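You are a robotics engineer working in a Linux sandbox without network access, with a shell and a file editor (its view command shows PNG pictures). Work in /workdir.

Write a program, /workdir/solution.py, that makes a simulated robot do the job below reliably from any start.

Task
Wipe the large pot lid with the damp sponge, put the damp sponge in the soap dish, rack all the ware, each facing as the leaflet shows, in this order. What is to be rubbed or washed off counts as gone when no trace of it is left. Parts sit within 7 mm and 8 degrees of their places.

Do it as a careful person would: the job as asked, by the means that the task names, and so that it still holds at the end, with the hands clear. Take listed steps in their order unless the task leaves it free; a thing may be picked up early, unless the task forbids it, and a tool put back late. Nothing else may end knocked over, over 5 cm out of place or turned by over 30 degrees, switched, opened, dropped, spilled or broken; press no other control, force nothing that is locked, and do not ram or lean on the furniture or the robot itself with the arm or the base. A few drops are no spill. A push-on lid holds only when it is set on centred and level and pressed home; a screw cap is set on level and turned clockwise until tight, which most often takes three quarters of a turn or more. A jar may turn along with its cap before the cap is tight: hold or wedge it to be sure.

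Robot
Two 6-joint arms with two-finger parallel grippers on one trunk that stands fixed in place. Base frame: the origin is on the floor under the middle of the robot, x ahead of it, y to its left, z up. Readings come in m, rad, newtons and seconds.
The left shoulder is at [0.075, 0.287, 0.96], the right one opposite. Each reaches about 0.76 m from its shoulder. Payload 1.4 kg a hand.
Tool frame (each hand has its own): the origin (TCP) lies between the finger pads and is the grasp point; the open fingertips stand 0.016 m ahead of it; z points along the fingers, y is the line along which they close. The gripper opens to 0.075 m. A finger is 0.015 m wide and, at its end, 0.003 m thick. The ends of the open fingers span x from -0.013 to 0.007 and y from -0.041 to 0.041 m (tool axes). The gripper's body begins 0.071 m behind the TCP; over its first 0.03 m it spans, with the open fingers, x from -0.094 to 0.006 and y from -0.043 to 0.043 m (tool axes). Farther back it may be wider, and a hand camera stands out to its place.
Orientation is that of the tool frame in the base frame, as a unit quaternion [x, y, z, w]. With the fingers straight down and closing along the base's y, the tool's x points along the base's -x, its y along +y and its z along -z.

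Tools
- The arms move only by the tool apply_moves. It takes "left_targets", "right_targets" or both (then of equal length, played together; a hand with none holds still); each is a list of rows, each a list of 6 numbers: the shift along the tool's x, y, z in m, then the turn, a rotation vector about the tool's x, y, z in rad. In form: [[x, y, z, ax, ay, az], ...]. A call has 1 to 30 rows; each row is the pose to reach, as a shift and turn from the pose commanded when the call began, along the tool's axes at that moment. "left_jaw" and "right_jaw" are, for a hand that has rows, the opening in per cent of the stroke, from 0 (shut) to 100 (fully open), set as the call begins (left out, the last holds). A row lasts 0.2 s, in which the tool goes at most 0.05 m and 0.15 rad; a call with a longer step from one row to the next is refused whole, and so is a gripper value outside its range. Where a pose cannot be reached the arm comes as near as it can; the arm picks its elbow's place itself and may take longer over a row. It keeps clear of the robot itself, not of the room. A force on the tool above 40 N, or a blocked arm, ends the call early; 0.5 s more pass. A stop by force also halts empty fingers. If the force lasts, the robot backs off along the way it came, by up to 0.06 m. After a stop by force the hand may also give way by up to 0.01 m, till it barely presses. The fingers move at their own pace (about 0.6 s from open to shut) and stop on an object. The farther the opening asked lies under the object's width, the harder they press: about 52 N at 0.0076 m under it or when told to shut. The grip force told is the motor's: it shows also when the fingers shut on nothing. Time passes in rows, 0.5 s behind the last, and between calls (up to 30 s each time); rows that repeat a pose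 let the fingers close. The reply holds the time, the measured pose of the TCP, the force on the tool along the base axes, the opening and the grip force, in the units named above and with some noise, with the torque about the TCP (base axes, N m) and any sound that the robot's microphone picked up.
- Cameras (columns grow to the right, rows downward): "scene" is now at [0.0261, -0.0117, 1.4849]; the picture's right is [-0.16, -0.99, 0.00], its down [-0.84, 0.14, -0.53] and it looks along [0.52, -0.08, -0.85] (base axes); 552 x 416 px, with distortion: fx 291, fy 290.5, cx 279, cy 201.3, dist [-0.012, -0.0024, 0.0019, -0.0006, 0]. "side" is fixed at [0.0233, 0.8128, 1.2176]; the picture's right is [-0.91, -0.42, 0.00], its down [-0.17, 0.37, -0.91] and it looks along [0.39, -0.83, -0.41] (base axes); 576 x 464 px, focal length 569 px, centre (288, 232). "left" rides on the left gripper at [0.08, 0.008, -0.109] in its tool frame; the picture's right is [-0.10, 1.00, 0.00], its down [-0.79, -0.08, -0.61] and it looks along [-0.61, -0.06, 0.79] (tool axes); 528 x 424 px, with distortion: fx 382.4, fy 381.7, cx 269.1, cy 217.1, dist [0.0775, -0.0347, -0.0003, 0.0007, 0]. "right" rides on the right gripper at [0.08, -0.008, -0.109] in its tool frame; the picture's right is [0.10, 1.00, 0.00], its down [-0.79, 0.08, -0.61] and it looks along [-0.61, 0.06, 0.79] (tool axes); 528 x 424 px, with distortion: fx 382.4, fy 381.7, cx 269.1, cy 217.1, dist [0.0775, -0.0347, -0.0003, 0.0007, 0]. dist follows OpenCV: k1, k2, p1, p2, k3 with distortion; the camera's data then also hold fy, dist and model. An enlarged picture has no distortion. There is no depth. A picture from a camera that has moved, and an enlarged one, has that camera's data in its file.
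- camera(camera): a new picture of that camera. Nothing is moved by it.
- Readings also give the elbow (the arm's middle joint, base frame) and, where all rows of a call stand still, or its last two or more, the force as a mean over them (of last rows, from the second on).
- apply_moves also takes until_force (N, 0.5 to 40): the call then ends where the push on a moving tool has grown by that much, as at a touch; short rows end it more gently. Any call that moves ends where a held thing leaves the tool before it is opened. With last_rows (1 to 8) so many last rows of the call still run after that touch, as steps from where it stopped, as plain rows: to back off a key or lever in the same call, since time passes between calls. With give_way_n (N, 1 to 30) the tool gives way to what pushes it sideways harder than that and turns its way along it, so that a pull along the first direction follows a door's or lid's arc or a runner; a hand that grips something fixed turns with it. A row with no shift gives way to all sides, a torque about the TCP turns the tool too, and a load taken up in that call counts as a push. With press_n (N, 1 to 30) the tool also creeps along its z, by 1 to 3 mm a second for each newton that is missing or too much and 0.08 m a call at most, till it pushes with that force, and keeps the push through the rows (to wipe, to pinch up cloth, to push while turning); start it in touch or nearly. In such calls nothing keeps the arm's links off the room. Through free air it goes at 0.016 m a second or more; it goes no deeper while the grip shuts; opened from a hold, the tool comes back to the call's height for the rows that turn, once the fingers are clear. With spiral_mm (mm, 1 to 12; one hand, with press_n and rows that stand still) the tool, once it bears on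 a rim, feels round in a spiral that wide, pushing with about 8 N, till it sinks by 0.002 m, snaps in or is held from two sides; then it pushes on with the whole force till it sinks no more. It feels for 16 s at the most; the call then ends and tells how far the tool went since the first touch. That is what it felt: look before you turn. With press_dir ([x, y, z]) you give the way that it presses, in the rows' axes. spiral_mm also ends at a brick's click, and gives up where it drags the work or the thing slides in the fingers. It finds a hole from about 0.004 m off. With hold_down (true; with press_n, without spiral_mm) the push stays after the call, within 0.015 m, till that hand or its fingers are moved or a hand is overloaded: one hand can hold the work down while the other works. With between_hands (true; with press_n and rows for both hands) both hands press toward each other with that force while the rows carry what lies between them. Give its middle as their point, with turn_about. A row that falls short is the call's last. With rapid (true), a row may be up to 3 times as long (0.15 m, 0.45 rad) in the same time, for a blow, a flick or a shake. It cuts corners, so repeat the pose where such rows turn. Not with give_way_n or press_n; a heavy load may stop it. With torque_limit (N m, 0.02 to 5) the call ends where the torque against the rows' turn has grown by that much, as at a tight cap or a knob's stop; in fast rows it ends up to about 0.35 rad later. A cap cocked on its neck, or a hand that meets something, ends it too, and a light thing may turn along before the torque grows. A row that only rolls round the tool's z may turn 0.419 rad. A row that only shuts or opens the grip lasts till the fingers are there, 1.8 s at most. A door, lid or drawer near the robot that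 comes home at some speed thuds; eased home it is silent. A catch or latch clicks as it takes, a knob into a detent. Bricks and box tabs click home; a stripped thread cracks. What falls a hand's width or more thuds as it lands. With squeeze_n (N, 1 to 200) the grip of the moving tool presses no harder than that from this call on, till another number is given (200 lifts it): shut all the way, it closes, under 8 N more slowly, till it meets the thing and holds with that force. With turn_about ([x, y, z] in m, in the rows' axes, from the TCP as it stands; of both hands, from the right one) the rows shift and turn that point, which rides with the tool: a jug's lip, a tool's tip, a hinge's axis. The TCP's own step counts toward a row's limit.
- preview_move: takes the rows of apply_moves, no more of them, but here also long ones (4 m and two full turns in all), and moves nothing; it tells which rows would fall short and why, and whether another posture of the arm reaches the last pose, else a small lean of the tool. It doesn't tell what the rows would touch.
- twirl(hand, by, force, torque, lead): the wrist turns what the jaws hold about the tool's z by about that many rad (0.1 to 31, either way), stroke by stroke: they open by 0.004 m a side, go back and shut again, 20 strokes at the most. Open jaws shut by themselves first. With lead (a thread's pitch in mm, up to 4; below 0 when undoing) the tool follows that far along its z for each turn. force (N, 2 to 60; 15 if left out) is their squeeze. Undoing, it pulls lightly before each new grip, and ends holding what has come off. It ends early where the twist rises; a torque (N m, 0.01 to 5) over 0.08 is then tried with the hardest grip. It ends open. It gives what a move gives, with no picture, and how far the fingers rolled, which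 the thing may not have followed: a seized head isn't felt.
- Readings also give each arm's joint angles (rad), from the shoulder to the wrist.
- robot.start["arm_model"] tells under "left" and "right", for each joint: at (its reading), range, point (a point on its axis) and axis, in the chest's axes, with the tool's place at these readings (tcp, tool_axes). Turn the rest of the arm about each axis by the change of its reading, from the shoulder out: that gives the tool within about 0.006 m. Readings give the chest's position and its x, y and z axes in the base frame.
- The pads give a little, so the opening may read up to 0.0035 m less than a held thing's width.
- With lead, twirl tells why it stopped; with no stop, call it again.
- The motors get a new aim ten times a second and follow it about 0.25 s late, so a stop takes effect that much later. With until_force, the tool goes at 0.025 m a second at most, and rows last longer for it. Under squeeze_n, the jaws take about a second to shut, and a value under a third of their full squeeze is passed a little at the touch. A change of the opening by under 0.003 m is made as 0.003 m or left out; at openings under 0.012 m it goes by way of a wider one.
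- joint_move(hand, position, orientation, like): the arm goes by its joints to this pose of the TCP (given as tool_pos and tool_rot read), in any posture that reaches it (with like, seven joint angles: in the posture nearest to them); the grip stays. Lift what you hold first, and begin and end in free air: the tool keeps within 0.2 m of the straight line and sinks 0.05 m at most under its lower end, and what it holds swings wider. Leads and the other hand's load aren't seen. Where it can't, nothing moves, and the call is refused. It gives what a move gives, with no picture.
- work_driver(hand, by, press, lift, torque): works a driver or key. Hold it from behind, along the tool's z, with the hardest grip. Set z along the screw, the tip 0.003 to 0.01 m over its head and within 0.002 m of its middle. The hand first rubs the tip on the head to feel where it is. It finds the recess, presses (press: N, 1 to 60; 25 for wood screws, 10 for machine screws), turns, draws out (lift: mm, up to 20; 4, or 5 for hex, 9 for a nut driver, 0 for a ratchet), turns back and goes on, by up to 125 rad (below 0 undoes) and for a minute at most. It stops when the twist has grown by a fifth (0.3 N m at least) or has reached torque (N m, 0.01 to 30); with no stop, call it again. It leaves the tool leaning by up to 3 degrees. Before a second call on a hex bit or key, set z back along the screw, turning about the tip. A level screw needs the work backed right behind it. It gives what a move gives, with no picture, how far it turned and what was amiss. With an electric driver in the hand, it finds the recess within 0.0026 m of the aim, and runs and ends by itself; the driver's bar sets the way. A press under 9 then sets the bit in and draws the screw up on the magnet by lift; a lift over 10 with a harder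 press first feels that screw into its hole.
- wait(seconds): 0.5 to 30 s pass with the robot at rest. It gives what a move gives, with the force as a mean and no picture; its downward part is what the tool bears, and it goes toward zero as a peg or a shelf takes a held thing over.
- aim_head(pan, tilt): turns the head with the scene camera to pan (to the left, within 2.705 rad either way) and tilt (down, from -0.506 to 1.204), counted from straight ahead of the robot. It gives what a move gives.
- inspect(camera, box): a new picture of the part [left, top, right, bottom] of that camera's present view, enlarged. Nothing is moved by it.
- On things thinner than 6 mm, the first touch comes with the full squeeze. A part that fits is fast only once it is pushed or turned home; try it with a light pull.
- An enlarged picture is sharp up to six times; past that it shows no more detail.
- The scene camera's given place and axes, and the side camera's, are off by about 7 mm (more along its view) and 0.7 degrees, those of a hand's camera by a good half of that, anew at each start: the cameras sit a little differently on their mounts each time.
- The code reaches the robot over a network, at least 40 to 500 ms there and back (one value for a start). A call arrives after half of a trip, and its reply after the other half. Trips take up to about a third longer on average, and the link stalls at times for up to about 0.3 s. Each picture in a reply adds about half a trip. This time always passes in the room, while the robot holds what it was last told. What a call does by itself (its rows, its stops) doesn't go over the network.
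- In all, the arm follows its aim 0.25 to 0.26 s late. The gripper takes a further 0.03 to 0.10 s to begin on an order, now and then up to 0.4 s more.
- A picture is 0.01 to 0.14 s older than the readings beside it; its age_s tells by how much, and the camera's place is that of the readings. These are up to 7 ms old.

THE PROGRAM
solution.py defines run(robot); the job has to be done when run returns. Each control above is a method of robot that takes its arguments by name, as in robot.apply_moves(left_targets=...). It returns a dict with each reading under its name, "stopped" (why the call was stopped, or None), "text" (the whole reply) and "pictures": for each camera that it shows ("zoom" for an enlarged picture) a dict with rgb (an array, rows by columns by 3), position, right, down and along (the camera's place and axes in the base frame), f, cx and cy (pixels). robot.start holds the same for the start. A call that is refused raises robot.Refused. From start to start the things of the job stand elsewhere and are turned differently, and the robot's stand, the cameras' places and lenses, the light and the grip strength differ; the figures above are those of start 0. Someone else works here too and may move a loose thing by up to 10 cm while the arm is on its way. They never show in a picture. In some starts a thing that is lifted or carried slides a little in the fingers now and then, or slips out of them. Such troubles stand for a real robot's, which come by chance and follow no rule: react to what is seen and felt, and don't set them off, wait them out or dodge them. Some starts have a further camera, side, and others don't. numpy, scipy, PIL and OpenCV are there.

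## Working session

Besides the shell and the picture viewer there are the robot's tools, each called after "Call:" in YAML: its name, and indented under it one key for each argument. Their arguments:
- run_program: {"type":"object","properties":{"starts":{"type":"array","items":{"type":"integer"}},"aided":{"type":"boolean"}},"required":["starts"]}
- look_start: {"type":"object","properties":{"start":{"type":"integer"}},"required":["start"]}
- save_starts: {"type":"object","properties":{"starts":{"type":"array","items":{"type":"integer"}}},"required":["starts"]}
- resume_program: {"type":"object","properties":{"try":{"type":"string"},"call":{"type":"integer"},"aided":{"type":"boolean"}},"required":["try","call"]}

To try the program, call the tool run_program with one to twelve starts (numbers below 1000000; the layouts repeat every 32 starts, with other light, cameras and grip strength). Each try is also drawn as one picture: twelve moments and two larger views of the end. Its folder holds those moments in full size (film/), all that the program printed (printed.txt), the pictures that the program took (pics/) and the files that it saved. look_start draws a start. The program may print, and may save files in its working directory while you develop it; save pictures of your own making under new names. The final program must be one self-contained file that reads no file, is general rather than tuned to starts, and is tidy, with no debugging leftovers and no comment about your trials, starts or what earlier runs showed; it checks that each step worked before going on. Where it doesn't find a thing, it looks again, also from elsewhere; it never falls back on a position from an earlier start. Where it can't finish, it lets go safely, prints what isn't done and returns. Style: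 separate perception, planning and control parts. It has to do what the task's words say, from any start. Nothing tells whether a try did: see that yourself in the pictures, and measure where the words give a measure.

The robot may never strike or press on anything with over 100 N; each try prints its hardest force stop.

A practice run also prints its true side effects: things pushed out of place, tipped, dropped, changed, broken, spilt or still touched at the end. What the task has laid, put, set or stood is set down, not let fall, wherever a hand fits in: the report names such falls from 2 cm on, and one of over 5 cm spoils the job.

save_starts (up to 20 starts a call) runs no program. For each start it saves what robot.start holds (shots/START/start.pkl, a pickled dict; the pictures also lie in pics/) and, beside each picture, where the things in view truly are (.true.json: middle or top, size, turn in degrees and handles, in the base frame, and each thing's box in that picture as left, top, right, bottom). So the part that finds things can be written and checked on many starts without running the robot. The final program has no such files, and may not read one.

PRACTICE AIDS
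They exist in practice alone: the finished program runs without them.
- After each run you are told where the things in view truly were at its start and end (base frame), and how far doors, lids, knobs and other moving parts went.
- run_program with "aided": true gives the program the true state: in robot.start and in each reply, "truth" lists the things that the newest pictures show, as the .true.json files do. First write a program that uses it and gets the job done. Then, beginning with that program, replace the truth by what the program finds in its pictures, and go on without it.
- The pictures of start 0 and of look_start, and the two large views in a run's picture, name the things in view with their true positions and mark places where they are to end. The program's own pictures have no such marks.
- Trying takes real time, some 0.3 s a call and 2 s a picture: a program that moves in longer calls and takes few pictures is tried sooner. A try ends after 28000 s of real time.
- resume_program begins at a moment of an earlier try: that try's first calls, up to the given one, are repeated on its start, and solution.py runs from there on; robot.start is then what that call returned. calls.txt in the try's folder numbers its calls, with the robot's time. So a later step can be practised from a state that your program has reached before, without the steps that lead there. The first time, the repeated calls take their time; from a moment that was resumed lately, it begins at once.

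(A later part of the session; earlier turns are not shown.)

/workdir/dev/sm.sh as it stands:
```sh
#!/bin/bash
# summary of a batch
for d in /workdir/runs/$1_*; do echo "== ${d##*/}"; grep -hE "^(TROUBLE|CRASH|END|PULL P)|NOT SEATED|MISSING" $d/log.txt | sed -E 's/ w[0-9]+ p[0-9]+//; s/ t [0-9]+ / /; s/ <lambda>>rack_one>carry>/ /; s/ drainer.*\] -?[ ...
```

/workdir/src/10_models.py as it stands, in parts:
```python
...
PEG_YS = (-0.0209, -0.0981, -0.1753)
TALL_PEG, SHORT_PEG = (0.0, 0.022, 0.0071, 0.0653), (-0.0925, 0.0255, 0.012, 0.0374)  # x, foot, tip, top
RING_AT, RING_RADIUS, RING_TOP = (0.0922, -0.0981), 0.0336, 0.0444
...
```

Call:
run_program:
  starts: [64,66,67,68,69,71,72,73,74,75,77,78]

```text
start 64: the program ran to its end; ended at 1321 s after 846 calls; force stops 0; side effects: none; picture: runs/041_start64/film.png
truly, at the start (base frame, m): 
truly, at the end (base frame, m): damp sponge middle [0.367, -0.118, 0.76]; large pot lid middle [0.714, -0.02, 0.841], turned 85.0 degrees; soap dish top [0.369, -0.118, 0.744], turned -91.0 degrees; dish drainer middle [0.619, -0.139, 0.773], turned -90.0 degrees; small pot lid middle [0.654, -0.02, 0.826], turned -75.0 degrees; steel snack plate middle [0.602, -0.019, 0.828], turned 96.0 degrees; steel snack plate middle [0.552, -0.019, 0.827], turned -82.0 degrees; steel snack plate middle [0.502, -0.018, 0.828], turned 96.0 degrees; steel tea tumbler middle [0.619, -0.315, 0.799], turned 71.0 degrees; steel tea tumbler middle [0.621, -0.162, 0.799], turned 153.0 degrees; steel tea tumbler middle [0.622, -0.238, 0.799], turned 118.0 degrees; steel chutney bowl middle [0.528, -0.159, 0.774], turned -165.0 degrees; steel chutney bowl middle [0.526, -0.315, 0.774], turned -134.0 degrees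; steel chutney bowl middle [0.526, -0.235, 0.774], turned -164.0 degrees; cutlery cup middle [0.71, -0.238, 0.801], turned -178.0 degrees
undone: []

start 66: the program ran to its end; ended at 1435 s after 969 calls; force stops 0; side effects: none; picture: runs/041_start66/film.png
truly, at the start (base frame, m): 
truly, at the end (base frame, m): damp sponge middle [0.414, 0.05, 0.76]; large pot lid middle [0.718, 0.129, 0.841], turned 110.0 degrees; soap dish top [0.415, 0.053, 0.744], turned -91.0 degrees; dish drainer middle [0.626, 0.007, 0.773], turned -89.0 degrees; small pot lid middle [0.659, 0.128, 0.826], turned 75.0 degrees; steel snack plate middle [0.607, 0.127, 0.828], turned 96.0 degrees; steel snack plate middle [0.557, 0.127, 0.828], turned -71.0 degrees; steel snack plate middle [0.507, 0.126, 0.827], turned 88.0 degrees; steel tea tumbler middle [0.627, -0.01, 0.799], turned 155.0 degrees; steel tea tumbler middle [0.63, -0.165, 0.799], turned 119.0 degrees; steel tea tumbler middle [0.628, -0.09, 0.799], turned 84.0 degrees; steel chutney bowl middle [0.536, -0.092, 0.774], turned -155.0 degrees; steel chutney bowl middle [0.536, -0.17, 0.774], turned -123.0 degrees; steel chutney bowl middle [0.535, -0.014, 0.774], turned -176.0 degrees; cutlery cup middle [0.72, -0.089, 0.801], turned 164.0 degrees
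Trouble: the small lid is not where it was.
Trouble: the plate is not where it was.
undone: []

start 67: the program ran to its end; ended at 1665 s after 1127 calls; force stops 0; side effects: none; picture: runs/041_start67/film.png
truly, at the start (base frame, m): 
truly, at the end (base frame, m): damp sponge middle [0.387, 0.14, 0.76]; large pot lid middle [0.697, 0.16, 0.84], turned -73.0 degrees; soap dish top [0.387, 0.142, 0.744], turned -90.0 degrees; dish drainer middle [0.605, 0.037, 0.773], turned -89.0 degrees; small pot lid middle [0.637, 0.158, 0.826], turned -48.0 degrees; steel snack plate middle [0.585, 0.157, 0.828], turned -89.0 degrees; steel snack plate middle [0.485, 0.154, 0.828], turned -82.0 degrees; steel snack plate middle [0.535, 0.155, 0.827], turned 78.0 degrees; steel tea tumbler middle [0.61, -0.062, 0.799], turned 139.0 degrees; steel tea tumbler middle [0.606, 0.017, 0.799], turned 86.0 degrees; steel tea tumbler middle [0.612, -0.136, 0.799], turned 109.0 degrees; steel chutney bowl middle [0.518, -0.137, 0.774], turned 104.0 degrees; steel chutney bowl middle [0.515, 0.014, 0.774], turned 64.0 degrees; steel chutney bowl middle [0.518, -0.063, 0.774], turned -134.0 degrees; cutlery cup middle [0.701, -0.059, 0.801], turned -61.0 degrees
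Trouble: the soap dish is not where it was.
Trouble: the plate is not where it was.
Trouble: the plate is not where it was.
undone: []

start 68: the program ran to its end; ended at 1429 s after 791 calls; force stops 0; side effects: none; picture: runs/041_start68/film.png
truly, at the start (base frame, m): 
truly, at the end (base frame, m): damp sponge middle [0.325, -0.092, 0.76]; large pot lid middle [0.664, -0.036, 0.841], turned -87.0 degrees; soap dish top [0.325, -0.095, 0.744], turned -88.0 degrees; dish drainer middle [0.568, -0.155, 0.773], turned -91.0 degrees; small pot lid middle [0.604, -0.035, 0.826], turned 73.0 degrees; steel snack plate middle [0.553, -0.035, 0.828], turned -93.0 degrees; steel snack plate middle [0.502, -0.034, 0.828], turned -78.0 degrees; steel snack plate middle [0.452, -0.034, 0.827], turned 97.0 degrees; steel tea tumbler middle [0.567, -0.254, 0.799], turned 162.0 degrees; steel tea tumbler middle [0.57, -0.178, 0.799], turned 18.0 degrees; steel tea tumbler middle [0.568, -0.331, 0.799], turned 42.0 degrees; steel chutney bowl middle [0.478, -0.251, 0.774], turned -159.0 degrees; steel chutney bowl middle [0.474, -0.177, 0.774], turned 59.0 degrees; steel chutney bowl middle [0.473, -0.329, 0.774], turned 121.0 degrees; cutlery cup middle [0.659, -0.256, 0.801], turned -160.0 degrees
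Trouble: the tumbler is not where it was.
undone: []

start 69: the program ran to its end; ended at 1331 s after 830 calls; force stops 0; side effects: none; picture: runs/041_start69/film.png
truly, at the start (base frame, m): 
truly, at the end (base frame, m): damp sponge middle [0.382, -0.01, 0.76]; large pot lid middle [0.713, 0.066, 0.841], turned 102.0 degrees; soap dish top [0.383, -0.01, 0.744], turned -90.0 degrees; dish drainer middle [0.615, -0.051, 0.773], turned -92.0 degrees; small pot lid middle [0.653, 0.068, 0.826], turned -90.0 degrees; steel snack plate middle [0.601, 0.069, 0.827], turned -97.0 degrees; steel snack plate middle [0.501, 0.072, 0.828], turned 79.0 degrees; steel snack plate middle [0.551, 0.071, 0.827], turned -92.0 degrees; steel tea tumbler middle [0.615, -0.074, 0.799], turned 75.0 degrees; steel tea tumbler middle [0.615, -0.149, 0.799], turned 169.0 degrees; steel tea tumbler middle [0.61, -0.226, 0.799], turned 121.0 degrees; steel chutney bowl middle [0.52, -0.222, 0.774], turned 104.0 degrees; steel chutney bowl middle [0.523, -0.146, 0.774], turned -143.0 degrees; steel chutney bowl middle [0.525, -0.068, 0.774], turned -159.0 degrees; cutlery cup middle [0.706, -0.152, 0.801], turned -149.0 degrees
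Trouble: the bowl is not in the fingers.
undone: []

start 71: the program ran to its end; ended at 1858 s after 1146 calls; force stops 0; side effects: none; picture: runs/041_start71/film.png
truly, at the start (base frame, m): 
truly, at the end (base frame, m): damp sponge middle [0.37, 0.017, 0.76]; large pot lid middle [0.691, 0.126, 0.84], turned -77.0 degrees; soap dish top [0.372, 0.018, 0.744], turned -88.0 degrees; dish drainer middle [0.593, 0.009, 0.773], turned -92.0 degrees; small pot lid middle [0.631, 0.128, 0.826], turned -91.0 degrees; steel snack plate middle [0.58, 0.129, 0.827], turned -100.0 degrees; steel snack plate middle [0.53, 0.131, 0.828], turned -102.0 degrees; steel snack plate middle [0.48, 0.132, 0.827], turned -76.0 degrees; steel tea tumbler middle [0.592, -0.013, 0.799], turned 157.0 degrees; steel tea tumbler middle [0.593, -0.088, 0.799], turned 94.0 degrees; steel tea tumbler middle [0.588, -0.165, 0.799], turned 146.0 degrees; steel chutney bowl middle [0.502, -0.009, 0.774], turned -143.0 degrees; steel chutney bowl middle [0.501, -0.085, 0.774], turned 66.0 degrees; steel chutney bowl middle [0.497, -0.164, 0.774], turned -162.0 degrees; cutlery cup middle [0.682, -0.093, 0.801], turned 43.0 degrees
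Trouble: the sponge does not go into its place.
Trouble: the bowl is not in the fingers.
Trouble: the bowl is not in the fingers.
Trouble: the left arm was stopped on its way.
undone: []

start 72: the program ran to its end; ended at 1219 s after 886 calls; force stops 0; side effects: none; picture: runs/041_start72/film.png
truly, at the start (base frame, m): 
truly, at the end (base frame, m): damp sponge middle [0.322, 0.015, 0.76]; large pot lid middle [0.698, 0.067, 0.841], turned 99.0 degrees; soap dish top [0.324, 0.012, 0.744], turned 88.0 degrees; dish drainer middle [0.593, -0.044, 0.773], turned -95.0 degrees; small pot lid middle [0.639, 0.073, 0.826], turned 74.0 degrees; steel snack plate middle [0.587, 0.077, 0.828], turned -114.0 degrees; steel snack plate middle [0.488, 0.087, 0.827], turned 41.0 degrees; steel snack plate middle [0.538, 0.082, 0.827], turned -136.0 degrees; steel tea tumbler middle [0.58, -0.22, 0.799], turned 123.0 degrees; steel tea tumbler middle [0.594, -0.066, 0.799], turned 101.0 degrees; steel tea tumbler middle [0.587, -0.143, 0.799], turned 78.0 degrees; steel chutney bowl middle [0.5, -0.057, 0.774], turned -176.0 degrees; steel chutney bowl middle [0.488, -0.209, 0.774], turned 110.0 degrees; steel chutney bowl middle [0.495, -0.133, 0.774], turned -124.0 degrees; cutlery cup middle [0.675, -0.151, 0.801], turned 3.0 degrees
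undone: []

start 73: the program ran to its end; ended at 1182 s after 911 calls; force stops 0; side effects: none; picture: runs/041_start73/film.png
truly, at the start (base frame, m): 
truly, at the end (base frame, m): damp sponge middle [0.315, -0.025, 0.76]; large pot lid middle [0.655, 0.047, 0.84], turned -108.0 degrees; soap dish top [0.316, -0.024, 0.744], turned -94.0 degrees; dish drainer middle [0.559, -0.071, 0.773], turned -91.0 degrees; small pot lid middle [0.595, 0.048, 0.826], turned 94.0 degrees; steel snack plate middle [0.545, 0.049, 0.828], turned 90.0 degrees; steel snack plate middle [0.444, 0.051, 0.828], turned 69.0 degrees; steel snack plate middle [0.494, 0.05, 0.827], turned 84.0 degrees; steel tea tumbler middle [0.56, -0.093, 0.799], turned 78.0 degrees; steel tea tumbler middle [0.554, -0.171, 0.799], turned 92.0 degrees; steel tea tumbler middle [0.555, -0.246, 0.799], turned 124.0 degrees; steel chutney bowl middle [0.468, -0.091, 0.774], turned 96.0 degrees; steel chutney bowl middle [0.465, -0.244, 0.774], turned -46.0 degrees; steel chutney bowl middle [0.467, -0.165, 0.774], turned 95.0 degrees; cutlery cup middle [0.648, -0.172, 0.801], turned 119.0 degrees
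Trouble: the plate is not where it was.
undone: []

start 74: the program ran to its end; ended at 1453 s after 939 calls; force stops 0; side effects: none; picture: runs/041_start74/film.png
truly, at the start (base frame, m): 
truly, at the end (base frame, m): damp sponge middle [0.374, -0.075, 0.76]; large pot lid middle [0.694, 0.02, 0.841], turned 112.0 degrees; soap dish top [0.373, -0.077, 0.744], turned -87.0 degrees; dish drainer middle [0.6, -0.1, 0.773], turned -90.0 degrees; small pot lid middle [0.634, 0.02, 0.826], turned -78.0 degrees; steel snack plate middle [0.583, 0.02, 0.828], turned -83.0 degrees; steel snack plate middle [0.533, 0.02, 0.828], turned 91.0 degrees; steel snack plate middle [0.483, 0.02, 0.828], turned 96.0 degrees; steel tea tumbler middle [0.601, -0.121, 0.799], turned 128.0 degrees; steel tea tumbler middle [0.601, -0.199, 0.799], turned 86.0 degrees; steel tea tumbler middle [0.599, -0.275, 0.799], turned 140.0 degrees; steel chutney bowl middle [0.509, -0.196, 0.774], turned -124.0 degrees; steel chutney bowl middle [0.511, -0.12, 0.774], turned 43.0 degrees; steel chutney bowl middle [0.509, -0.276, 0.774], turned -112.0 degrees; cutlery cup middle [0.692, -0.197, 0.801], turned 85.0 degrees
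undone: []

start 75: the program ran to its end; ended at 1371 s after 895 calls; force stops 0; side effects: none; picture: runs/041_start75/film.png
truly, at the start (base frame, m): 
truly, at the end (base frame, m): damp sponge middle [0.38, 0.034, 0.76]; large pot lid middle [0.721, 0.115, 0.841], turned 118.0 degrees; soap dish top [0.384, 0.038, 0.744], turned -94.0 degrees; dish drainer middle [0.629, -0.006, 0.773], turned -89.0 degrees; small pot lid middle [0.662, 0.115, 0.826], turned 90.0 degrees; steel snack plate middle [0.61, 0.114, 0.827], turned 86.0 degrees; steel snack plate middle [0.56, 0.113, 0.827], turned -90.0 degrees; steel snack plate middle [0.51, 0.113, 0.827], turned -104.0 degrees; steel tea tumbler middle [0.627, -0.028, 0.799], turned 148.0 degrees; steel tea tumbler middle [0.631, -0.104, 0.799], turned -169.0 degrees; steel tea tumbler middle [0.634, -0.182, 0.799], turned 102.0 degrees; steel chutney bowl middle [0.54, -0.184, 0.774], turned 76.0 degrees; steel chutney bowl middle [0.54, -0.106, 0.774], turned 75.0 degrees; steel chutney bowl middle [0.536, -0.029, 0.774], turned -165.0 degrees; cutlery cup middle [0.723, -0.104, 0.801], turned -106.0 degrees
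undone: []

start 77: the program ran to its end; ended at 1381 s after 865 calls; force stops 0; side effects: none; picture: runs/041_start77/film.png
truly, at the start (base frame, m): 
truly, at the end (base frame, m): damp sponge middle [0.326, -0.009, 0.76]; large pot lid middle [0.651, 0.077, 0.841], turned -108.0 degrees; soap dish top [0.327, -0.01, 0.744], turned 103.0 degrees; dish drainer middle [0.56, -0.045, 0.773], turned -88.0 degrees; small pot lid middle [0.591, 0.076, 0.826], turned -86.0 degrees; steel snack plate middle [0.539, 0.074, 0.828], turned 96.0 degrees; steel snack plate middle [0.439, 0.071, 0.827], turned 83.0 degrees; steel snack plate middle [0.489, 0.073, 0.828], turned -86.0 degrees; steel tea tumbler middle [0.562, -0.067, 0.799], turned 81.0 degrees; steel tea tumbler middle [0.562, -0.146, 0.799], turned 91.0 degrees; steel tea tumbler middle [0.567, -0.219, 0.799], turned 110.0 degrees; steel chutney bowl middle [0.473, -0.223, 0.774], turned -27.0 degrees; steel chutney bowl middle [0.473, -0.144, 0.774], turned 179.0 degrees; steel chutney bowl middle [0.471, -0.068, 0.774], turned -168.0 degrees; cutlery cup middle [0.656, -0.141, 0.801], turned -67.0 degrees
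undone: []

start 78: the program ran to its end; ended at 1329 s after 777 calls; force stops 0; side effects: none; picture: runs/041_start78/film.png
truly, at the start (base frame, m): 
truly, at the end (base frame, m): damp sponge middle [0.375, -0.041, 0.76]; large pot lid middle [0.741, 0.015, 0.841], turned 89.0 degrees; soap dish top [0.375, -0.041, 0.744], turned -82.0 degrees; dish drainer middle [0.636, -0.096, 0.773], turned -95.0 degrees; small pot lid middle [0.682, 0.021, 0.826], turned 93.0 degrees; steel snack plate middle [0.63, 0.025, 0.828], turned 116.0 degrees; steel snack plate middle [0.58, 0.03, 0.827], turned -81.0 degrees; steel snack plate middle [0.53, 0.034, 0.828], turned 59.0 degrees; steel tea tumbler middle [0.634, -0.117, 0.799], turned 123.0 degrees; steel tea tumbler middle [0.627, -0.193, 0.799], turned 28.0 degrees; steel tea tumbler middle [0.622, -0.271, 0.799], turned 104.0 degrees; steel chutney bowl middle [0.536, -0.184, 0.774], turned -170.0 degrees; steel chutney bowl middle [0.544, -0.106, 0.774], turned 28.0 degrees; steel chutney bowl middle [0.528, -0.261, 0.774], turned 113.0 degrees; cutlery cup middle [0.72, -0.203, 0.801], turned 6.0 degrees
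Trouble: the large lid is not where it was.
undone: []
```

```bash
cd /workdir/dev && export OMP_NUM_THREADS=1 && grep -nE "^(TALL_PEG|SHORT_PEG|PEG_YS|RING_AT|SLOTS|SLOT_Y|TRAY)|PEG_YS =|PEG_YS," ../src/10_models.py | head; cat > tol.py <<'P'
# usage: lines "start drainer(x y) largelid(x y) frontplate(x y) 3 tumblers 3 bowls cup" in mm
from off import *
A=[]
for l in sys.stdin:
    v=[float(x) for x in l.split()]
    if not v: continue
    P=np.array(v[1:]).reshape(-1,2);d=P[0]
    m=np.array([[95.2,120],[-116.3,120]]);o=P[1:3]-d;yaw=np.angle(((o[:,0]+1j*o[:,1])*(m[:,0]-1j*m[:,1])).sum())
    Q=((P[3:,0]-d[0])+1j*(P[3:,1]-d[1]))*np.exp(-1j*yaw)
    S=np.array([complex(x,y) for x in (TALL_PEG[0],SHORT_PEG[0]) for y in PEG_YS]+[complex(*RING_AT)])*1000
    k=abs(Q[:,None]-S).argmin(1);E=(Q-S[k])[np.argsort(k)];A.append(E)
    print(int(v[0]),' '.join('%4.1f,%4.1f'%(e.real,e.imag)+('!' if abs(e)>5.5 else ' ') for e in E),'max %.1f'%abs(E).max())
A=np.array(A);print('mean',A.mean(0).round(1),'\nsd',A.real.std(0),A.imag.std(0))
P
python3 tol.py <<'D'
64 619 -139 714 -20 502 -18 619 -315 621 -162 622 -238 528 -159 526 -315 526 -235 710 -238
66 626 7 718 129 507 126 627 -10 630 -165 628 -90 536 -92 536 -170 535 -14 720 -89
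67 605 37 697 160 485 154 610 -62 606 17 612 -136 518 -137 515 14 518 -63 701 -59
68 568 -155 664 -36 452 -34 567 -254 570 -178 568 -331 478 -251 474 -177 473 -329 659 -256
69 615 -51 713 66 501 72 615 -74 615 -149 610 -226 520 -222 523 -146 525 -68 706 -152
71 593 9 691 126 480 132 592 -13 593 -88 588 -165 502 -9 501 -85 497 -164 682 -93
72 593 -44 698 67 488 87 580 -220 594 -66 587 -143 500 -57 488 -209 495 -133 675 -151
73 559 -71 655 47 444 51 560 -93 554 -171 555 -246 468 -91 465 -244 467 -165 648 -172
74 600 -100 694 20 483 20 601 -121 601 -199 599 -275 509 -196 511 -120 509 -276 692 -197
75 629 -6 721 115 510 113 627 -28 631 -104 634 -182 540 -184 540 -106 536 -29 723 -104
77 560 -45 651 77 439 71 562 -67 562 -146 567 -219 473 -223 473 -144 471 -68 656 -141
78 636 -96 741 15 530 34 634 -117 627 -193 622 -271 536 -184 544 -106 528 -261 720 -203
D
./sm.sh 041 150
```

```text
7:TRAY_X, TRAY_Y, TRAY_FLOOR, TRAY_WALL = 0.139, 0.222, 0.0153, 0.0472
8:SLOT_Y, WIRE_Z, WIRE_RADIUS = 0.121, 0.0629, 0.0021
9:SLOTS = ((0.1251, 0.1015, 0.093), (0.0641, 0.0384, 0.078), (-0.0011, -0.0247, 0.078),
11:PEG_YS = (-0.0209, -0.0981, -0.1753)
12:TALL_PEG, SHORT_PEG = (0.0, 0.022, 0.0071, 0.0653), (-0.0925, 0.0255, 0.012, 0.0374)  # x, foot, tip, top
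13:RING_AT, RING_RADIUS, RING_TOP = (0.0922, -0.0981), 0.0336, 0.0444
64  2.0,-2.1   3.2,-0.9   0.4,-0.7   1.5, 0.7  -0.3, 1.9  -0.1,-0.9  -1.0,-0.7  max 3.3
66  0.7, 3.9   0.1, 1.1   0.6, 3.3   1.1, 1.7   0.6, 0.9  -1.0, 0.1  -0.1, 0.3  max 3.9
67  0.4, 0.9   2.2,-1.0   2.1, 2.2   1.9, 0.5   2.7, 0.6   0.6, 3.8   1.0,-0.6  max 3.9
68  2.2,-2.1  -0.3,-0.9   1.2,-0.7  -1.4,-1.7   3.1, 1.5  -1.3, 0.7  -0.5,-2.3  max 3.5
69  0.6,-2.1   2.4, 0.1  -0.8, 0.2   2.9, 1.7   2.8, 0.9   1.7, 2.0   1.2,-0.7  max 3.4
71 -0.4,-1.1   2.6, 1.1  -0.4, 1.2   2.0, 0.5   3.0, 1.7   1.1,-0.2  -0.5,-1.5  max 3.5
72  3.0,-0.9   3.0,-1.0   3.0,-1.2   1.1,-0.5   3.0, 0.6   2.9, 1.5  -0.8,-1.0  max 3.2
73  1.3,-1.1  -3.7,-2.0  -1.7, 0.3   1.8,-0.3   1.7, 2.9   0.8, 1.1  -1.9,-1.7  max 4.2
74  0.9,-0.1   0.6,-0.9  -1.8, 0.3   3.4, 1.3   1.1, 2.5   0.7,-0.3  -0.6, 0.7  max 3.6
75 -2.4,-1.1   0.2, 0.1   1.9,-0.8  -0.9,-0.4   1.7,-0.3   0.3,-1.1   0.0,-1.6  max 2.6
77  1.3,-1.2  -1.4,-2.9   1.2, 1.2   2.8, 0.9   2.2, 2.1  -0.4, 0.3   0.5,-1.1  max 3.2
78 -0.2,-0.2  -0.6, 0.7   1.1,-0.3   1.7, 3.0   0.5, 1.8  -0.9, 1.6   0.7,-1.3  max 3.5
mean [ 0.8-0.6j  0.7-0.5j  0.6+0.4j  1.5+0.6j  1.8+1.4j  0.4+0.7j -0.2-1.j ] 
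sd [1.34 1.98 1.42 1.36 1.12 1.16 0.88] [1.59 1.16 1.27 1.2  0.87 1.33 0.8 ]
== 041_start64
END [] t 1307.8 wall 2882
== 041_start66
TROUBLE the small lid is not where it was c671 take>grasp>look_closely
TROUBLE the plate is not where it was c837 take>grasp>look_closely
END [] t 1430.8 wall 2976
== 041_start67
TROUBLE the soap dish is not where it was c354 put_sponge_away>carry>put>take_aim>look_closely
TROUBLE the plate is not where it was c910 take>grasp>look_closely
TROUBLE the plate is not where it was c1013 take>grasp>look_closely
END [] t 1656.6 wall 3586
== 041_start68
TROUBLE the tumbler is not where it was c433 take>grasp>look_closely
END [] t 1414.2 wall 3101
== 041_start69
TROUBLE the bowl is not in the fingers c646 take>check_grip
END [] t 1326.3 wall 2935
== 041_start71
TROUBLE the sponge does not go into its place c350 put_sponge_away>carry>put
TROUBLE the bowl is not in the fingers c720 take>check_grip
TROUBLE the bowl is not in the fingers c757 take>check_grip
TROUBLE the left arm was stopped on its way c885 put>go>travel
END [] t 1846.1 wall 3677
== 041_start72
END [] t 1215.2 wall 2528
== 041_start73
TROUBLE the plate is not where it was c754 take>grasp>look_closely
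END [] t 1177.2 wall 2519
== 041_start74
END [] t 1444.0 wall 3122
== 041_start75
END [] t 1366.8 wall 2989
== 041_start77
END [] t 1370.3 wall 2828
== 041_start78
TROUBLE the large lid is not where it was c52 <lambda>>wipe_lid>carry>take>grasp>look_closely
END [] t 1323.6 wall 2623
```

```bash
cd /workdir; F='s/ w[0-9]+ p[0-9]+//; s/ drainer.*\] -?[0-9.]+//; s/  +/ /g'; L=runs/041_start71/log.txt; grep -B15 -A9 "TROUBLE the sponge" $L | sed -E "$F" | cut -c1-135; echo ...; grep -B5 -A3 "TROUBLE the bowl" $L | sed -E "$F" | cut -c1-135; echo ...; grep -B7 -A7 "TROUBLE the left" $L | sed -E "$F" | cut -c1-150;  echo == 69; grep -B5 -A3 "TROUBLE the bowl" runs/041_start69/log.txt | sed -E "$F" | cut -c1-135
```

```text
 lifted sponge open 35.0 F [ 0.4 -0.6 -0.9] miss [-3.3 -0.2 0.7 -1.8 3.4 2.2] [] t 561 c295
 hover sponge open 35.0 F [-1. 1.1 0. ] miss [-1.9 2. 2.1 -1. 6. 9.7] [] t 569 c297
 in sponge open 35.4 F [-0.2 -0.6 1.6] miss [ 0.4 -0.4 1.7 4.1 -2.7 -1.1] ['1.8'] t 578 c305
 out sponge open 64.3 F [-0.4 -0.9 0.3] miss [-0.6 0.4 -1.4 6.6 1.6 0.8] [] t 582 c307
survey seated 14 d024 t 588 c323
 at sponge [368.3 27.8 2. ] -89
MOVE left sponge [368.3 27.8 2. ] to [362.9 26.3 2. ] merit 0.16 lean 0 t 588 c323
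 fit ying sponge 0.90 [-3.2 -4.3 -1.3 -0. -0.1 18.4] d025
 shut sponge open 31.6 F [ 0.9 -0.5 1.8] miss [ 0.7 -0.7 -0. -2.3 -3.7 -1.6] [] t 626 c336
 lifted sponge open 28.6 F [-0.2 0.4 -1.5] miss [-1.8 1.7 2. 4.9 3.4 -4.5] [] t 630 c338
 hover sponge open 28.6 F [ 1.6 -2.2 -0.1] miss [ 0.3 -0.6 -0.6 -2.2 -3.6 -3.8] [] t 632 c339
 fit ying soap dish 0.84 [ 3.5 1.1 -2.6 0.5 0.3 -26.4] d026
 hover sponge open 28.6 F [-2. 0.8 0.1] miss [ 0.3 -1.6 1.5 -6.2 -4.5 -0.4] [] t 635 c342
 hover sponge open 28.6 F [-1.5 1.9 0. ] miss [ 0.1 -1.2 1.6 -4.8 -3.2 -2.4] [] t 638 c345
 hover sponge open 28.6 F [-2.3 0.9 -0.6] miss [ 0.1 -1.2 1.6 -4.8 -3.2 -2.4] [] t 642 c348
TROUBLE the sponge does not go into its place t 642 c350 put_sponge_away>carry>put
 hover sponge open 28.6 F [-0.3 0. 0. ] miss [ 1.4 0.1 2.5 0.4 -9.5 -7.3] [] t 651 c355
 in sponge open 28.6 F [0.6 0.2 0.2] miss [-0.8 0.4 2.4 -1.3 4.8 4.8] ['2.6'] t 659 c361
 out sponge open 63.6 F [ 0. -0.5 0.1] miss [-2.8 1.8 -0.5 -1.6 9.5 7.9] [] t 662 c363
survey seated 14 d028 t 668 c380
 at sponge [361.1 157.8 -0. ] 1
MOVE left sponge [361.1 157.8 -0. ] to [364.1 26.3 2. ] merit 1.72 lean 10 t 668 c380
 fit ying sponge 0.84 [ 1.8 -0.2 -4.1 2. -9.5 -0.4] d029
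 fit ying sponge 0.84 [ -0.3 1. 2.6 -0.6 -19.4 4. ] d030
 shut sponge open 37.4 F [0.3 0.7 1.9] miss [ 0.4 -0.3 -0.2 -4.9 -0.8 -0.5] [] t 704 c392
...
 fit ying bowl 0.67 [-0.6 0. 2.9 -0.9 -6.8 -0. ] d065
 fit ying bowl 0.61 [-0.6 -0.2 0.9 -6.8 7. 0. ] d066
 shut bowl open 62.2 F [ 0.8 -0.2 0.3] miss [-1.1 1.4 -0.7 2.3 7.3 5.3] [] t 1218 c718
 call 719 apply_moves t 1220.4 stopped in row 6 (right hand): the held thing left the tool; the commanded pose is now the measured one 
 lifted bowl open 33.0 F [-0.6 0.3 0.5] miss [ 0.1 0.6 1.3 1.3 -0.8 2. ] [] t 1222 c720
TROUBLE the bowl is not in the fingers t 1222 c720 <lambda>>rack_one>carry>take>check_grip
survey seated 14 d068 t 1234 c743
SAVED c743 call 743 t 1233.9 wall 2978
MOVE right bowl [ 490.2 -431. 0. ] to [ 490.4 -155.3 15.3] merit 1.95 lean 30 t 1234 c743
 fit ying bowl 0.72 [ 1.1 -3.8 0.8 -10.2 -4.1 0. ] d069
 fit ying bowl 0.57 [ 0.6 -0.4 1. -8.7 -11.9 -0. ] d070
 shut bowl open 62.6 F [ 0. -0.6 -0.3] miss [ 0.9 1. -1. -0.7 0.1 0.6] [] t 1269 c755
 call 756 apply_moves t 1271.5 stopped in row 6 (right hand): the held thing left the tool; the commanded pose is now the measured one 
 lifted bowl open 30.6 F [ 0.3 0.4 -0.5] miss [-0.7 0.4 1.7 3.8 6.8 0.4] [] t 1273 c757
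TROUBLE the bowl is not in the fingers t 1273 c757 <lambda>>rack_one>carry>take>check_grip
 STRAY bowl 0.83 plain 0.83 [ 497.7 -455.3 -0.5] [ -0.3 1.8 100. ] t 1285 c780
survey seated 14 d072 t 1285 c780
 at bowl [ 497.2 -454.7 0. ] -1
...
survey seated 14 d082 t 1421 c866
SAVED c866 call 866 t 1420.9 wall 3207
MOVE left small lid [734.6 361.2 0. ] to [388.9 418.1 0. ] merit 1.90 lean 58 t 1421 c866
 fit ying small lid 0.49 [-0.7 1.1 3.5 7.8 -3.3 -0. ] d083
 shut small lid open 28.9 F [-3.3 0.1 0.7] miss [ 3.1 -1.1 3. 2.2 -12.3 -2.6] [] t 1460 c881
 lifted small lid open 28.6 F [ 0. -0.7 -1.6] miss [-2.2 -1.3 -5.8 2.4 10.7 -1.7] [] t 1465 c884
 call 885 apply_moves t 1466.8 stopped in row 5 (left hand): the held thing left the tool; the commanded pose is now the measured one ['stopped in row
TROUBLE the left arm was stopped on its way t 1467 c885 <lambda>>rack_one>carry>put>go>travel
 STRAY small lid 0.72 plain 0.71 [693.3 387.6 0.3] [ -0.7 0.2 100. ] t 1480 c908
survey seated 14 d085 t 1480 c908
 at small lid [693.5 387.8 0. ] -1
SAVED c908 call 908 t 1479.7 wall 3268
MOVE left small lid [693.5 387.8 0. ] to [548.9 338.1 0. ] merit 2.11 lean 45 t 1480 c908
 fit ying small lid 0.60 [-2.9 -0.1 0.5 4.1 -0.8 -0. ] d086
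 fit ying small lid 0.59 [ 1.9 0.7 1.6 -1. -2.4 -0. ] d087
== 69
 fit ying bowl 0.68 [-0.5 0.8 3.6 -3. 0.7 -0. ] d070
 fit ying bowl 0.56 [-0.5 -2.3 -1.2 -9.1 -5.4 0. ] d071
 shut bowl open 62.8 F [-0.8 0.6 0.5] miss [-0.8 0.1 -0.2 -1.4 6. 1.4] [] t 1081 c644
 call 645 apply_moves t 1083.2 stopped in row 6 (right hand): the held thing left the tool; the commanded pose is now the measured one 
 lifted bowl open 33.5 F [-0.5 0.3 0.4] miss [-3.8 -0.2 -0.6 0.2 15.6 0.4] [] t 1084 c646
TROUBLE the bowl is not in the fingers t 1084 c646 <lambda>>rack_one>carry>take>check_grip
survey seated 14 d073 t 1094 c662
SAVED c662 call 662 t 1094.3 wall 2634
MOVE right bowl [ 492.9 -363.4 -0. ] to [ 522.8 -149.1 15.3] merit 2.35 lean 40 t 1094 c662
```

```bash
cd /workdir; for f in runs/0[0-9][0-9]_*/log.txt; do grep -q "held thing left" $f && grep -B3 "held thing left" $f | grep -E "shut|lifted|hover|  in |held thing" | sed -E 's/ F \[.*//; s/: the held.*//; s/call [0-9]+ apply_moves//; s/  +/ /g' | tr '\n' ';' | sed "s#^#${f:5:11} #" | cut -c1-330 && echo; done | grep .; echo; grep -hE "^  (shut|lifted|hover) bowl" runs/041_*/log.txt | awk '{print $4}' | tr '\n' ' ' | cut -c1-700
```

```text
029_start0/  t 379.9 stopped in row 1 (right hand); shut plate open 3.2; lifted plate open 1.6; t 568.4 stopped in row 27 (left hand);
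032_start0/  t 315.8 stopped in row 4 (left hand); t 332.3 stopped in row 6 (left hand); t 348.6 stopped in row 6 (left hand); t 420.3 stopped in row 5 (left hand); t 437.7 stopped in row 6 (left hand); t 458.0 stopped in row 7 (left hand); t 504.6 stopped in row 1 (left hand); t 535.4 stopped in row 1 (left hand); t 554.5 stopp
034_start10  shut cutlery cup open 56.6; lifted cutlery cup open 56.3; t 1304.1 stopped in row 12 (right hand);
034_start2/  shut cutlery cup open 57.0; lifted cutlery cup open 57.0; t 1630.6 stopped in row 15 (right hand);
034_start7/  shut large lid open 29.3; lifted large lid open 29.0; t 508.5 stopped in row 5 (left hand); shut small lid open 29.0; t 1095.3 stopped in row 7 (left hand); shut small lid open 29.0; t 1132.5 stopped in row 6 (left hand);
035_start12  shut plate open 6.7; lifted plate open 2.1; t 420.3 stopped in row 15 (left hand);
035_start13  shut plate open 6.7; lifted plate open 2.2; t 456.6 stopped in row 7 (right hand);
035_start14  shut plate open 6.6; lifted plate open 2.0; t 361.1 stopped in row 23 (left hand);
035_start15  shut bowl open 62.6; lifted bowl open 62.1; t 961.6 stopped in row 11 (right hand); in bowl open 62.6; t 1391.8 stopped in row 12 (right hand);
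035_start17  shut cutlery cup open 56.4; lifted cutlery cup open 55.9; t 927.8 stopped in row 14 (right hand);
035_start19  shut large lid open 29.5; t 200.8 stopped in row 7 (left hand); shut plate open 5.9; lifted plate open 2.1; t 982.4 stopped in row 13 (right hand);
035_start23  in plate open 3.3; in plate open 4.3; t 375.8 stopped in row 3 (left hand); shut plate open 6.5; lifted plate open 2.2; t 547.3 stopped in row 13 (left hand); hover plate open 2.7; t 604.0 stopped in row 1 (right hand);
039_start47  shut bowl open 63.4; lifted bowl open 62.7; t 1217.2 stopped in row 6 (right hand); shut bowl open 63.0; lifted bowl open 62.4; t 1308.0 stopped in row 10 (right hand);
040_start34  shut tumbler open 51.1; lifted tumbler open 51.1; t 591.0 stopped in row 6 (right hand); shut tumbler open 51.1; t 702.7 stopped in row 7 (right hand);
040_start36  shut plate open 6.2; lifted plate open 5.0; t 2540.3 stopped in row 1 (left hand); shut plate open 5.4; lifted plate open 2.1; t 2594.4 stopped in row 9 (left hand);
041_start66  shut plate open 6.2; lifted plate open 4.9; t 1257.8 stopped in row 1 (right hand); shut plate open 5.3; lifted plate open 4.4; t 1307.7 stopped in row 1 (right hand);
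041_start67  shut plate open 5.2; lifted plate open 4.1; t 1509.6 stopped in row 1 (right hand);
041_start69  shut bowl open 62.8; t 1083.2 stopped in row 6 (right hand);
041_start71  shut bowl open 62.2; t 1220.4 stopped in row 6 (right hand); shut bowl open 62.6; t 1271.5 stopped in row 6 (right hand); shut small lid open 28.9; lifted small lid open 28.6; t 1466.8 stopped in row 5 (left hand);
041_start75  shut plate open 6.1; lifted plate open 4.3; t 1064.4 stopped in row 1 (right hand);
041_start77  shut plate open 6.2; lifted plate open 4.5; t 844.2 stopped in row 1 (right hand);

62.1 62.1 62.1 61.8 61.8 61.8 62.6 62.6 62.6 61.1 61.1 61.1 62.4 62.4 62.4 63.0 63.0 63.0 62.6 62.6 62.6 61.8 61.8 61.8 62.6 62.6 62.6 62.5 62.5 62.5 61.8 61.8 61.8 62.9 62.9 62.9 62.8 62.8 62.8 62.8 33.5 62.4 62.4 62.4 62.8 62.8 62.8 62.9 62.9 62.9 61.5 61.5 61.5 62.2 33.0 62.6 30.6 61.5 61.5 61.5 62.6 62.2 62.2 62.9 62.9 62.9 61.9 61.9 61.9 63.0 63.0 63.0 61.8 61.8 61.8 61.8 61.8 61.8 61.9 61.9 61.9 62.1 62.1 62.1 61.9 61.9 61.9 63.8 63.8 63.8 61.8 61.8 61.8 62.1 62.1 62.1 62.7 62.7 61.9 61.9 61.9 61.9 63.3 63.3 63.3 63.2 63.2 63.2 62.1 62.1 62.1 62.4 62.4 62.4 
```

```bash
cd /workdir; F='s/ w[0-9]+ p[0-9]+//; s/ drainer.*\] -?[0-9.]+//; s/  +/ /g; s/ F \[.*\] \[.*\] t/ t/; s/; the commanded.*//'; for s in 66 67 75 77; do echo == $s; grep -B5 -A6 "held thing left" runs/041_start$s/log.txt | sed -E "$F" | cut -c1-115; done | head -70; echo; grep -hE "^  (shut|lifted) plate" runs/041_*/log.txt runs/039_*/log.txt | awk '{printf "%s%s", ($1=="shut"?" ":">"), $4}'
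```

```text
== 66
 fit ying plate 0.78 [ 2.7 -3. 1.1 -2.3 -2.2 -0. ] d094
 shut plate open 5.0 t 1243 c818
 fit ying plate 0.80 [ 3.5 0. 0.8 -0.6 2.7 -0. ] d095
 shut plate open 6.2 t 1253 c828
 lifted plate open 4.9 t 1257 c830
 call 831 apply_moves t 1257.8 stopped in row 1 (right hand): the held thing left the tool
 out plate open 11.9 t 1265 c834
 fit ying plate 0.77 [-13. 5.4 -1.8 6.1 -7.4 0. ] d096
TROUBLE the plate is not where it was t 1268 c837 <lambda>>rack_one>carry>take>grasp>look_closely
 STRAY none plate t 1281 c855
survey seated 14 d098 t 1281 c855
 at plate [ 681.4 -336.1 0. ] -1
--
MOVE right plate [ 681.4 -336.1 0. ] to [554.4 138.4 88.7] merit 2.14 lean 63 t 1281 c855
 fit ying plate 0.76 [ 0.9 2.7 2.4 -3.5 -6.9 -0. ] d099
 fit ying plate 0.83 [ 0.7 -1.6 -2. -3. 0.1 -0. ] d100
 shut plate open 5.3 t 1304 c865
 lifted plate open 4.4 t 1307 c867
 call 868 apply_moves t 1307.7 stopped in row 1 (right hand): the held thing left the tool
 out plate open 11.6 t 1315 c871
 fit ying plate 0.77 [-10.9 2.9 0.5 5. -9.4 0. ] d101
 fit ying plate 0.83 [-0.9 1.1 0.2 -5.5 6.7 -0. ] d102
 shut plate open 6.7 t 1328 c883
 lifted plate open 2.4 t 1331 c885
 hover plate open 2.4 t 1338 c886
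== 67
 fit ying plate 0.90 [ 0.9 -1.2 2.7 0.6 -3.9 -0. ] d101
 shut plate open 4.9 t 1493 c994
 fit ying plate 0.88 [ 2.4 -1.1 -1.9 -0.6 4.8 0. ] d102
 shut plate open 5.2 t 1505 c1004
 lifted plate open 4.1 t 1508 c1006
 call 1007 apply_moves t 1509.6 stopped in row 1 (right hand): the held thing left the tool
 out plate open 12.5 t 1517 c1010
 fit ying plate 0.84 [-14.7 2.9 -0.4 -0.7 -9.8 0. ] d103
TROUBLE the plate is not where it was t 1520 c1013 <lambda>>rack_one>carry>take>grasp>look_closely
 STRAY plate 0.36 plain 0.82 [ 614.7 -448.9 -0. ] [ 3.5 -1.9 99.9] t 1533 c1035
survey seated 14 d105 t 1533 c1035
 at plate [ 643.6 -459.8 0. ] 0
== 75
MOVE right plate [ 692.6 -392.6 0. ] to [443.1 305.3 0. ] merit 2.13 lean 63 t 1038 c648
 fit ying plate 0.80 [ 0.1 0.1 4. -6.9 -10.4 -0. ] d070
 fit ying plate 0.81 [ 1.5 0.5 -0.2 -3.9 1.1 -0. ] d071
 shut plate open 6.1 t 1061 c656
 lifted plate open 4.3 t 1064 c658
 call 659 apply_moves t 1064.4 stopped in row 1 (right hand): the held thing left the tool
 out plate open 11.6 t 1072 c662
 fit ying plate 0.84 [-7.2 -5.9 0.2 0.1 -4.7 0. ] d072
 fit ying plate 0.83 [ 1.6 2. -0.9 -0.8 3.4 -0. ] d073
 shut plate open 7.0 t 1082 c672
 lifted plate open 3.2 t 1085 c674
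 out plate open 13.6 t 1093 c678
== 77
 out plate open 14.0 t 822 c481
 fit ying plate 0.79 [-1.4 -3.8 2.1 -0.9 -3.4 0. ] d044
 fit ying plate 0.86 [ 2.3 1.8 -1.7 2.6 2.8 -0. ] d045
 shut plate open 6.2 t 839 c494
 lifted plate open 4.5 t 843 c496
 call 497 apply_moves t 844.2 stopped in row 1 (right hand): the held thing left the tool
 out plate open 12.9 t 853 c500
 fit ying plate 0.81 [-3.8 -7. 1.5 -2.6 -3.6 -0. ] d046
 fit ying plate 0.85 [ 1.8 1.5 -1.6 1.6 4.6 0. ] d047
 shut plate open 5.6 t 866 c510
 lifted plate open 2.2 t 870 c512
 hover plate open 2.2 t 877 c513

 5.4>1.9 6.5>2.2 5.7>2.2 5.2>2.0 5.0 5.0 6.2>4.9 5.3>4.4 6.7>2.4 4.4 5.1>2.1 5.2>2.0 4.9 5.2>4.1 5.5>2.0 7.0>2.6 5.2>1.9 6.7>3.3 6.7>3.3 5.2>2.2 5.2>1.9 5.9>2.0 6.6>2.3 7.0>3.1 4.7 5.5>2.0 6.8>2.7 5.4>4.8 5.1>2.0 5.4>2.4 5.8>2.0 6.5>2.0 7.1>4.1 5.8>5.1 6.5>2.0 5.8>2.0 5.4>1.9 6.7>2.2 6.4>2.2 6.7>2.2 4.9 4.7 7.0>2.1 5.5>3.9 4.9 5.5>2.1 4.7 5.2>2.1 7.0>2.3 6.1>4.3 7.0>3.2 7.0>2.3 6.7>2.3 5.5>2.0 5.9>2.2 5.6>5.0 6.2>4.5 5.6>2.2 5.3>2.2 4.9 5.1>2.2 6.2>2.2 7.0>3.5 5.7>2.4 5.9>2.2 5.1>2.3 5.5>3.6 5.1>2.1 7.2>2.4 6.0>1.9 6.2>2.2 5.5>2.2 5.2>2.0 4.8 5.0 5.5>4.6 7.2>2.1 6.1>2.1 5.6>2.0 6.1>1.9 6.7>2.2 6.1>2.2 5.6>2.1 5.3>2.1 6.3>4.9 5.6>2.1 4.9 5.6>4.6 5.6>2.1 7.0>2.1 5.0 5.4>2.2 5.8>4.3 5.8>2.2 6.5>2.1 5.2>2.1 6.2>5.7 6.0>4.6 6.4>2.1 6.7>3.7 5.5>2.1 7.0>2.2 6.7>2.2 5.3>4.5 6.2>4.2 5.0 4.5 7.3>4.5 7.0>2.2 5.0 6.3>2.0 5.7>2.2 4.7 5.3>2.0 6.3>2.2 5.8>2.2 5.4>2.2 5.8>5.0 5.1>2.0 6.5>2.0 5.4>2.0 7.1>5.1 6.5>2.0
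```

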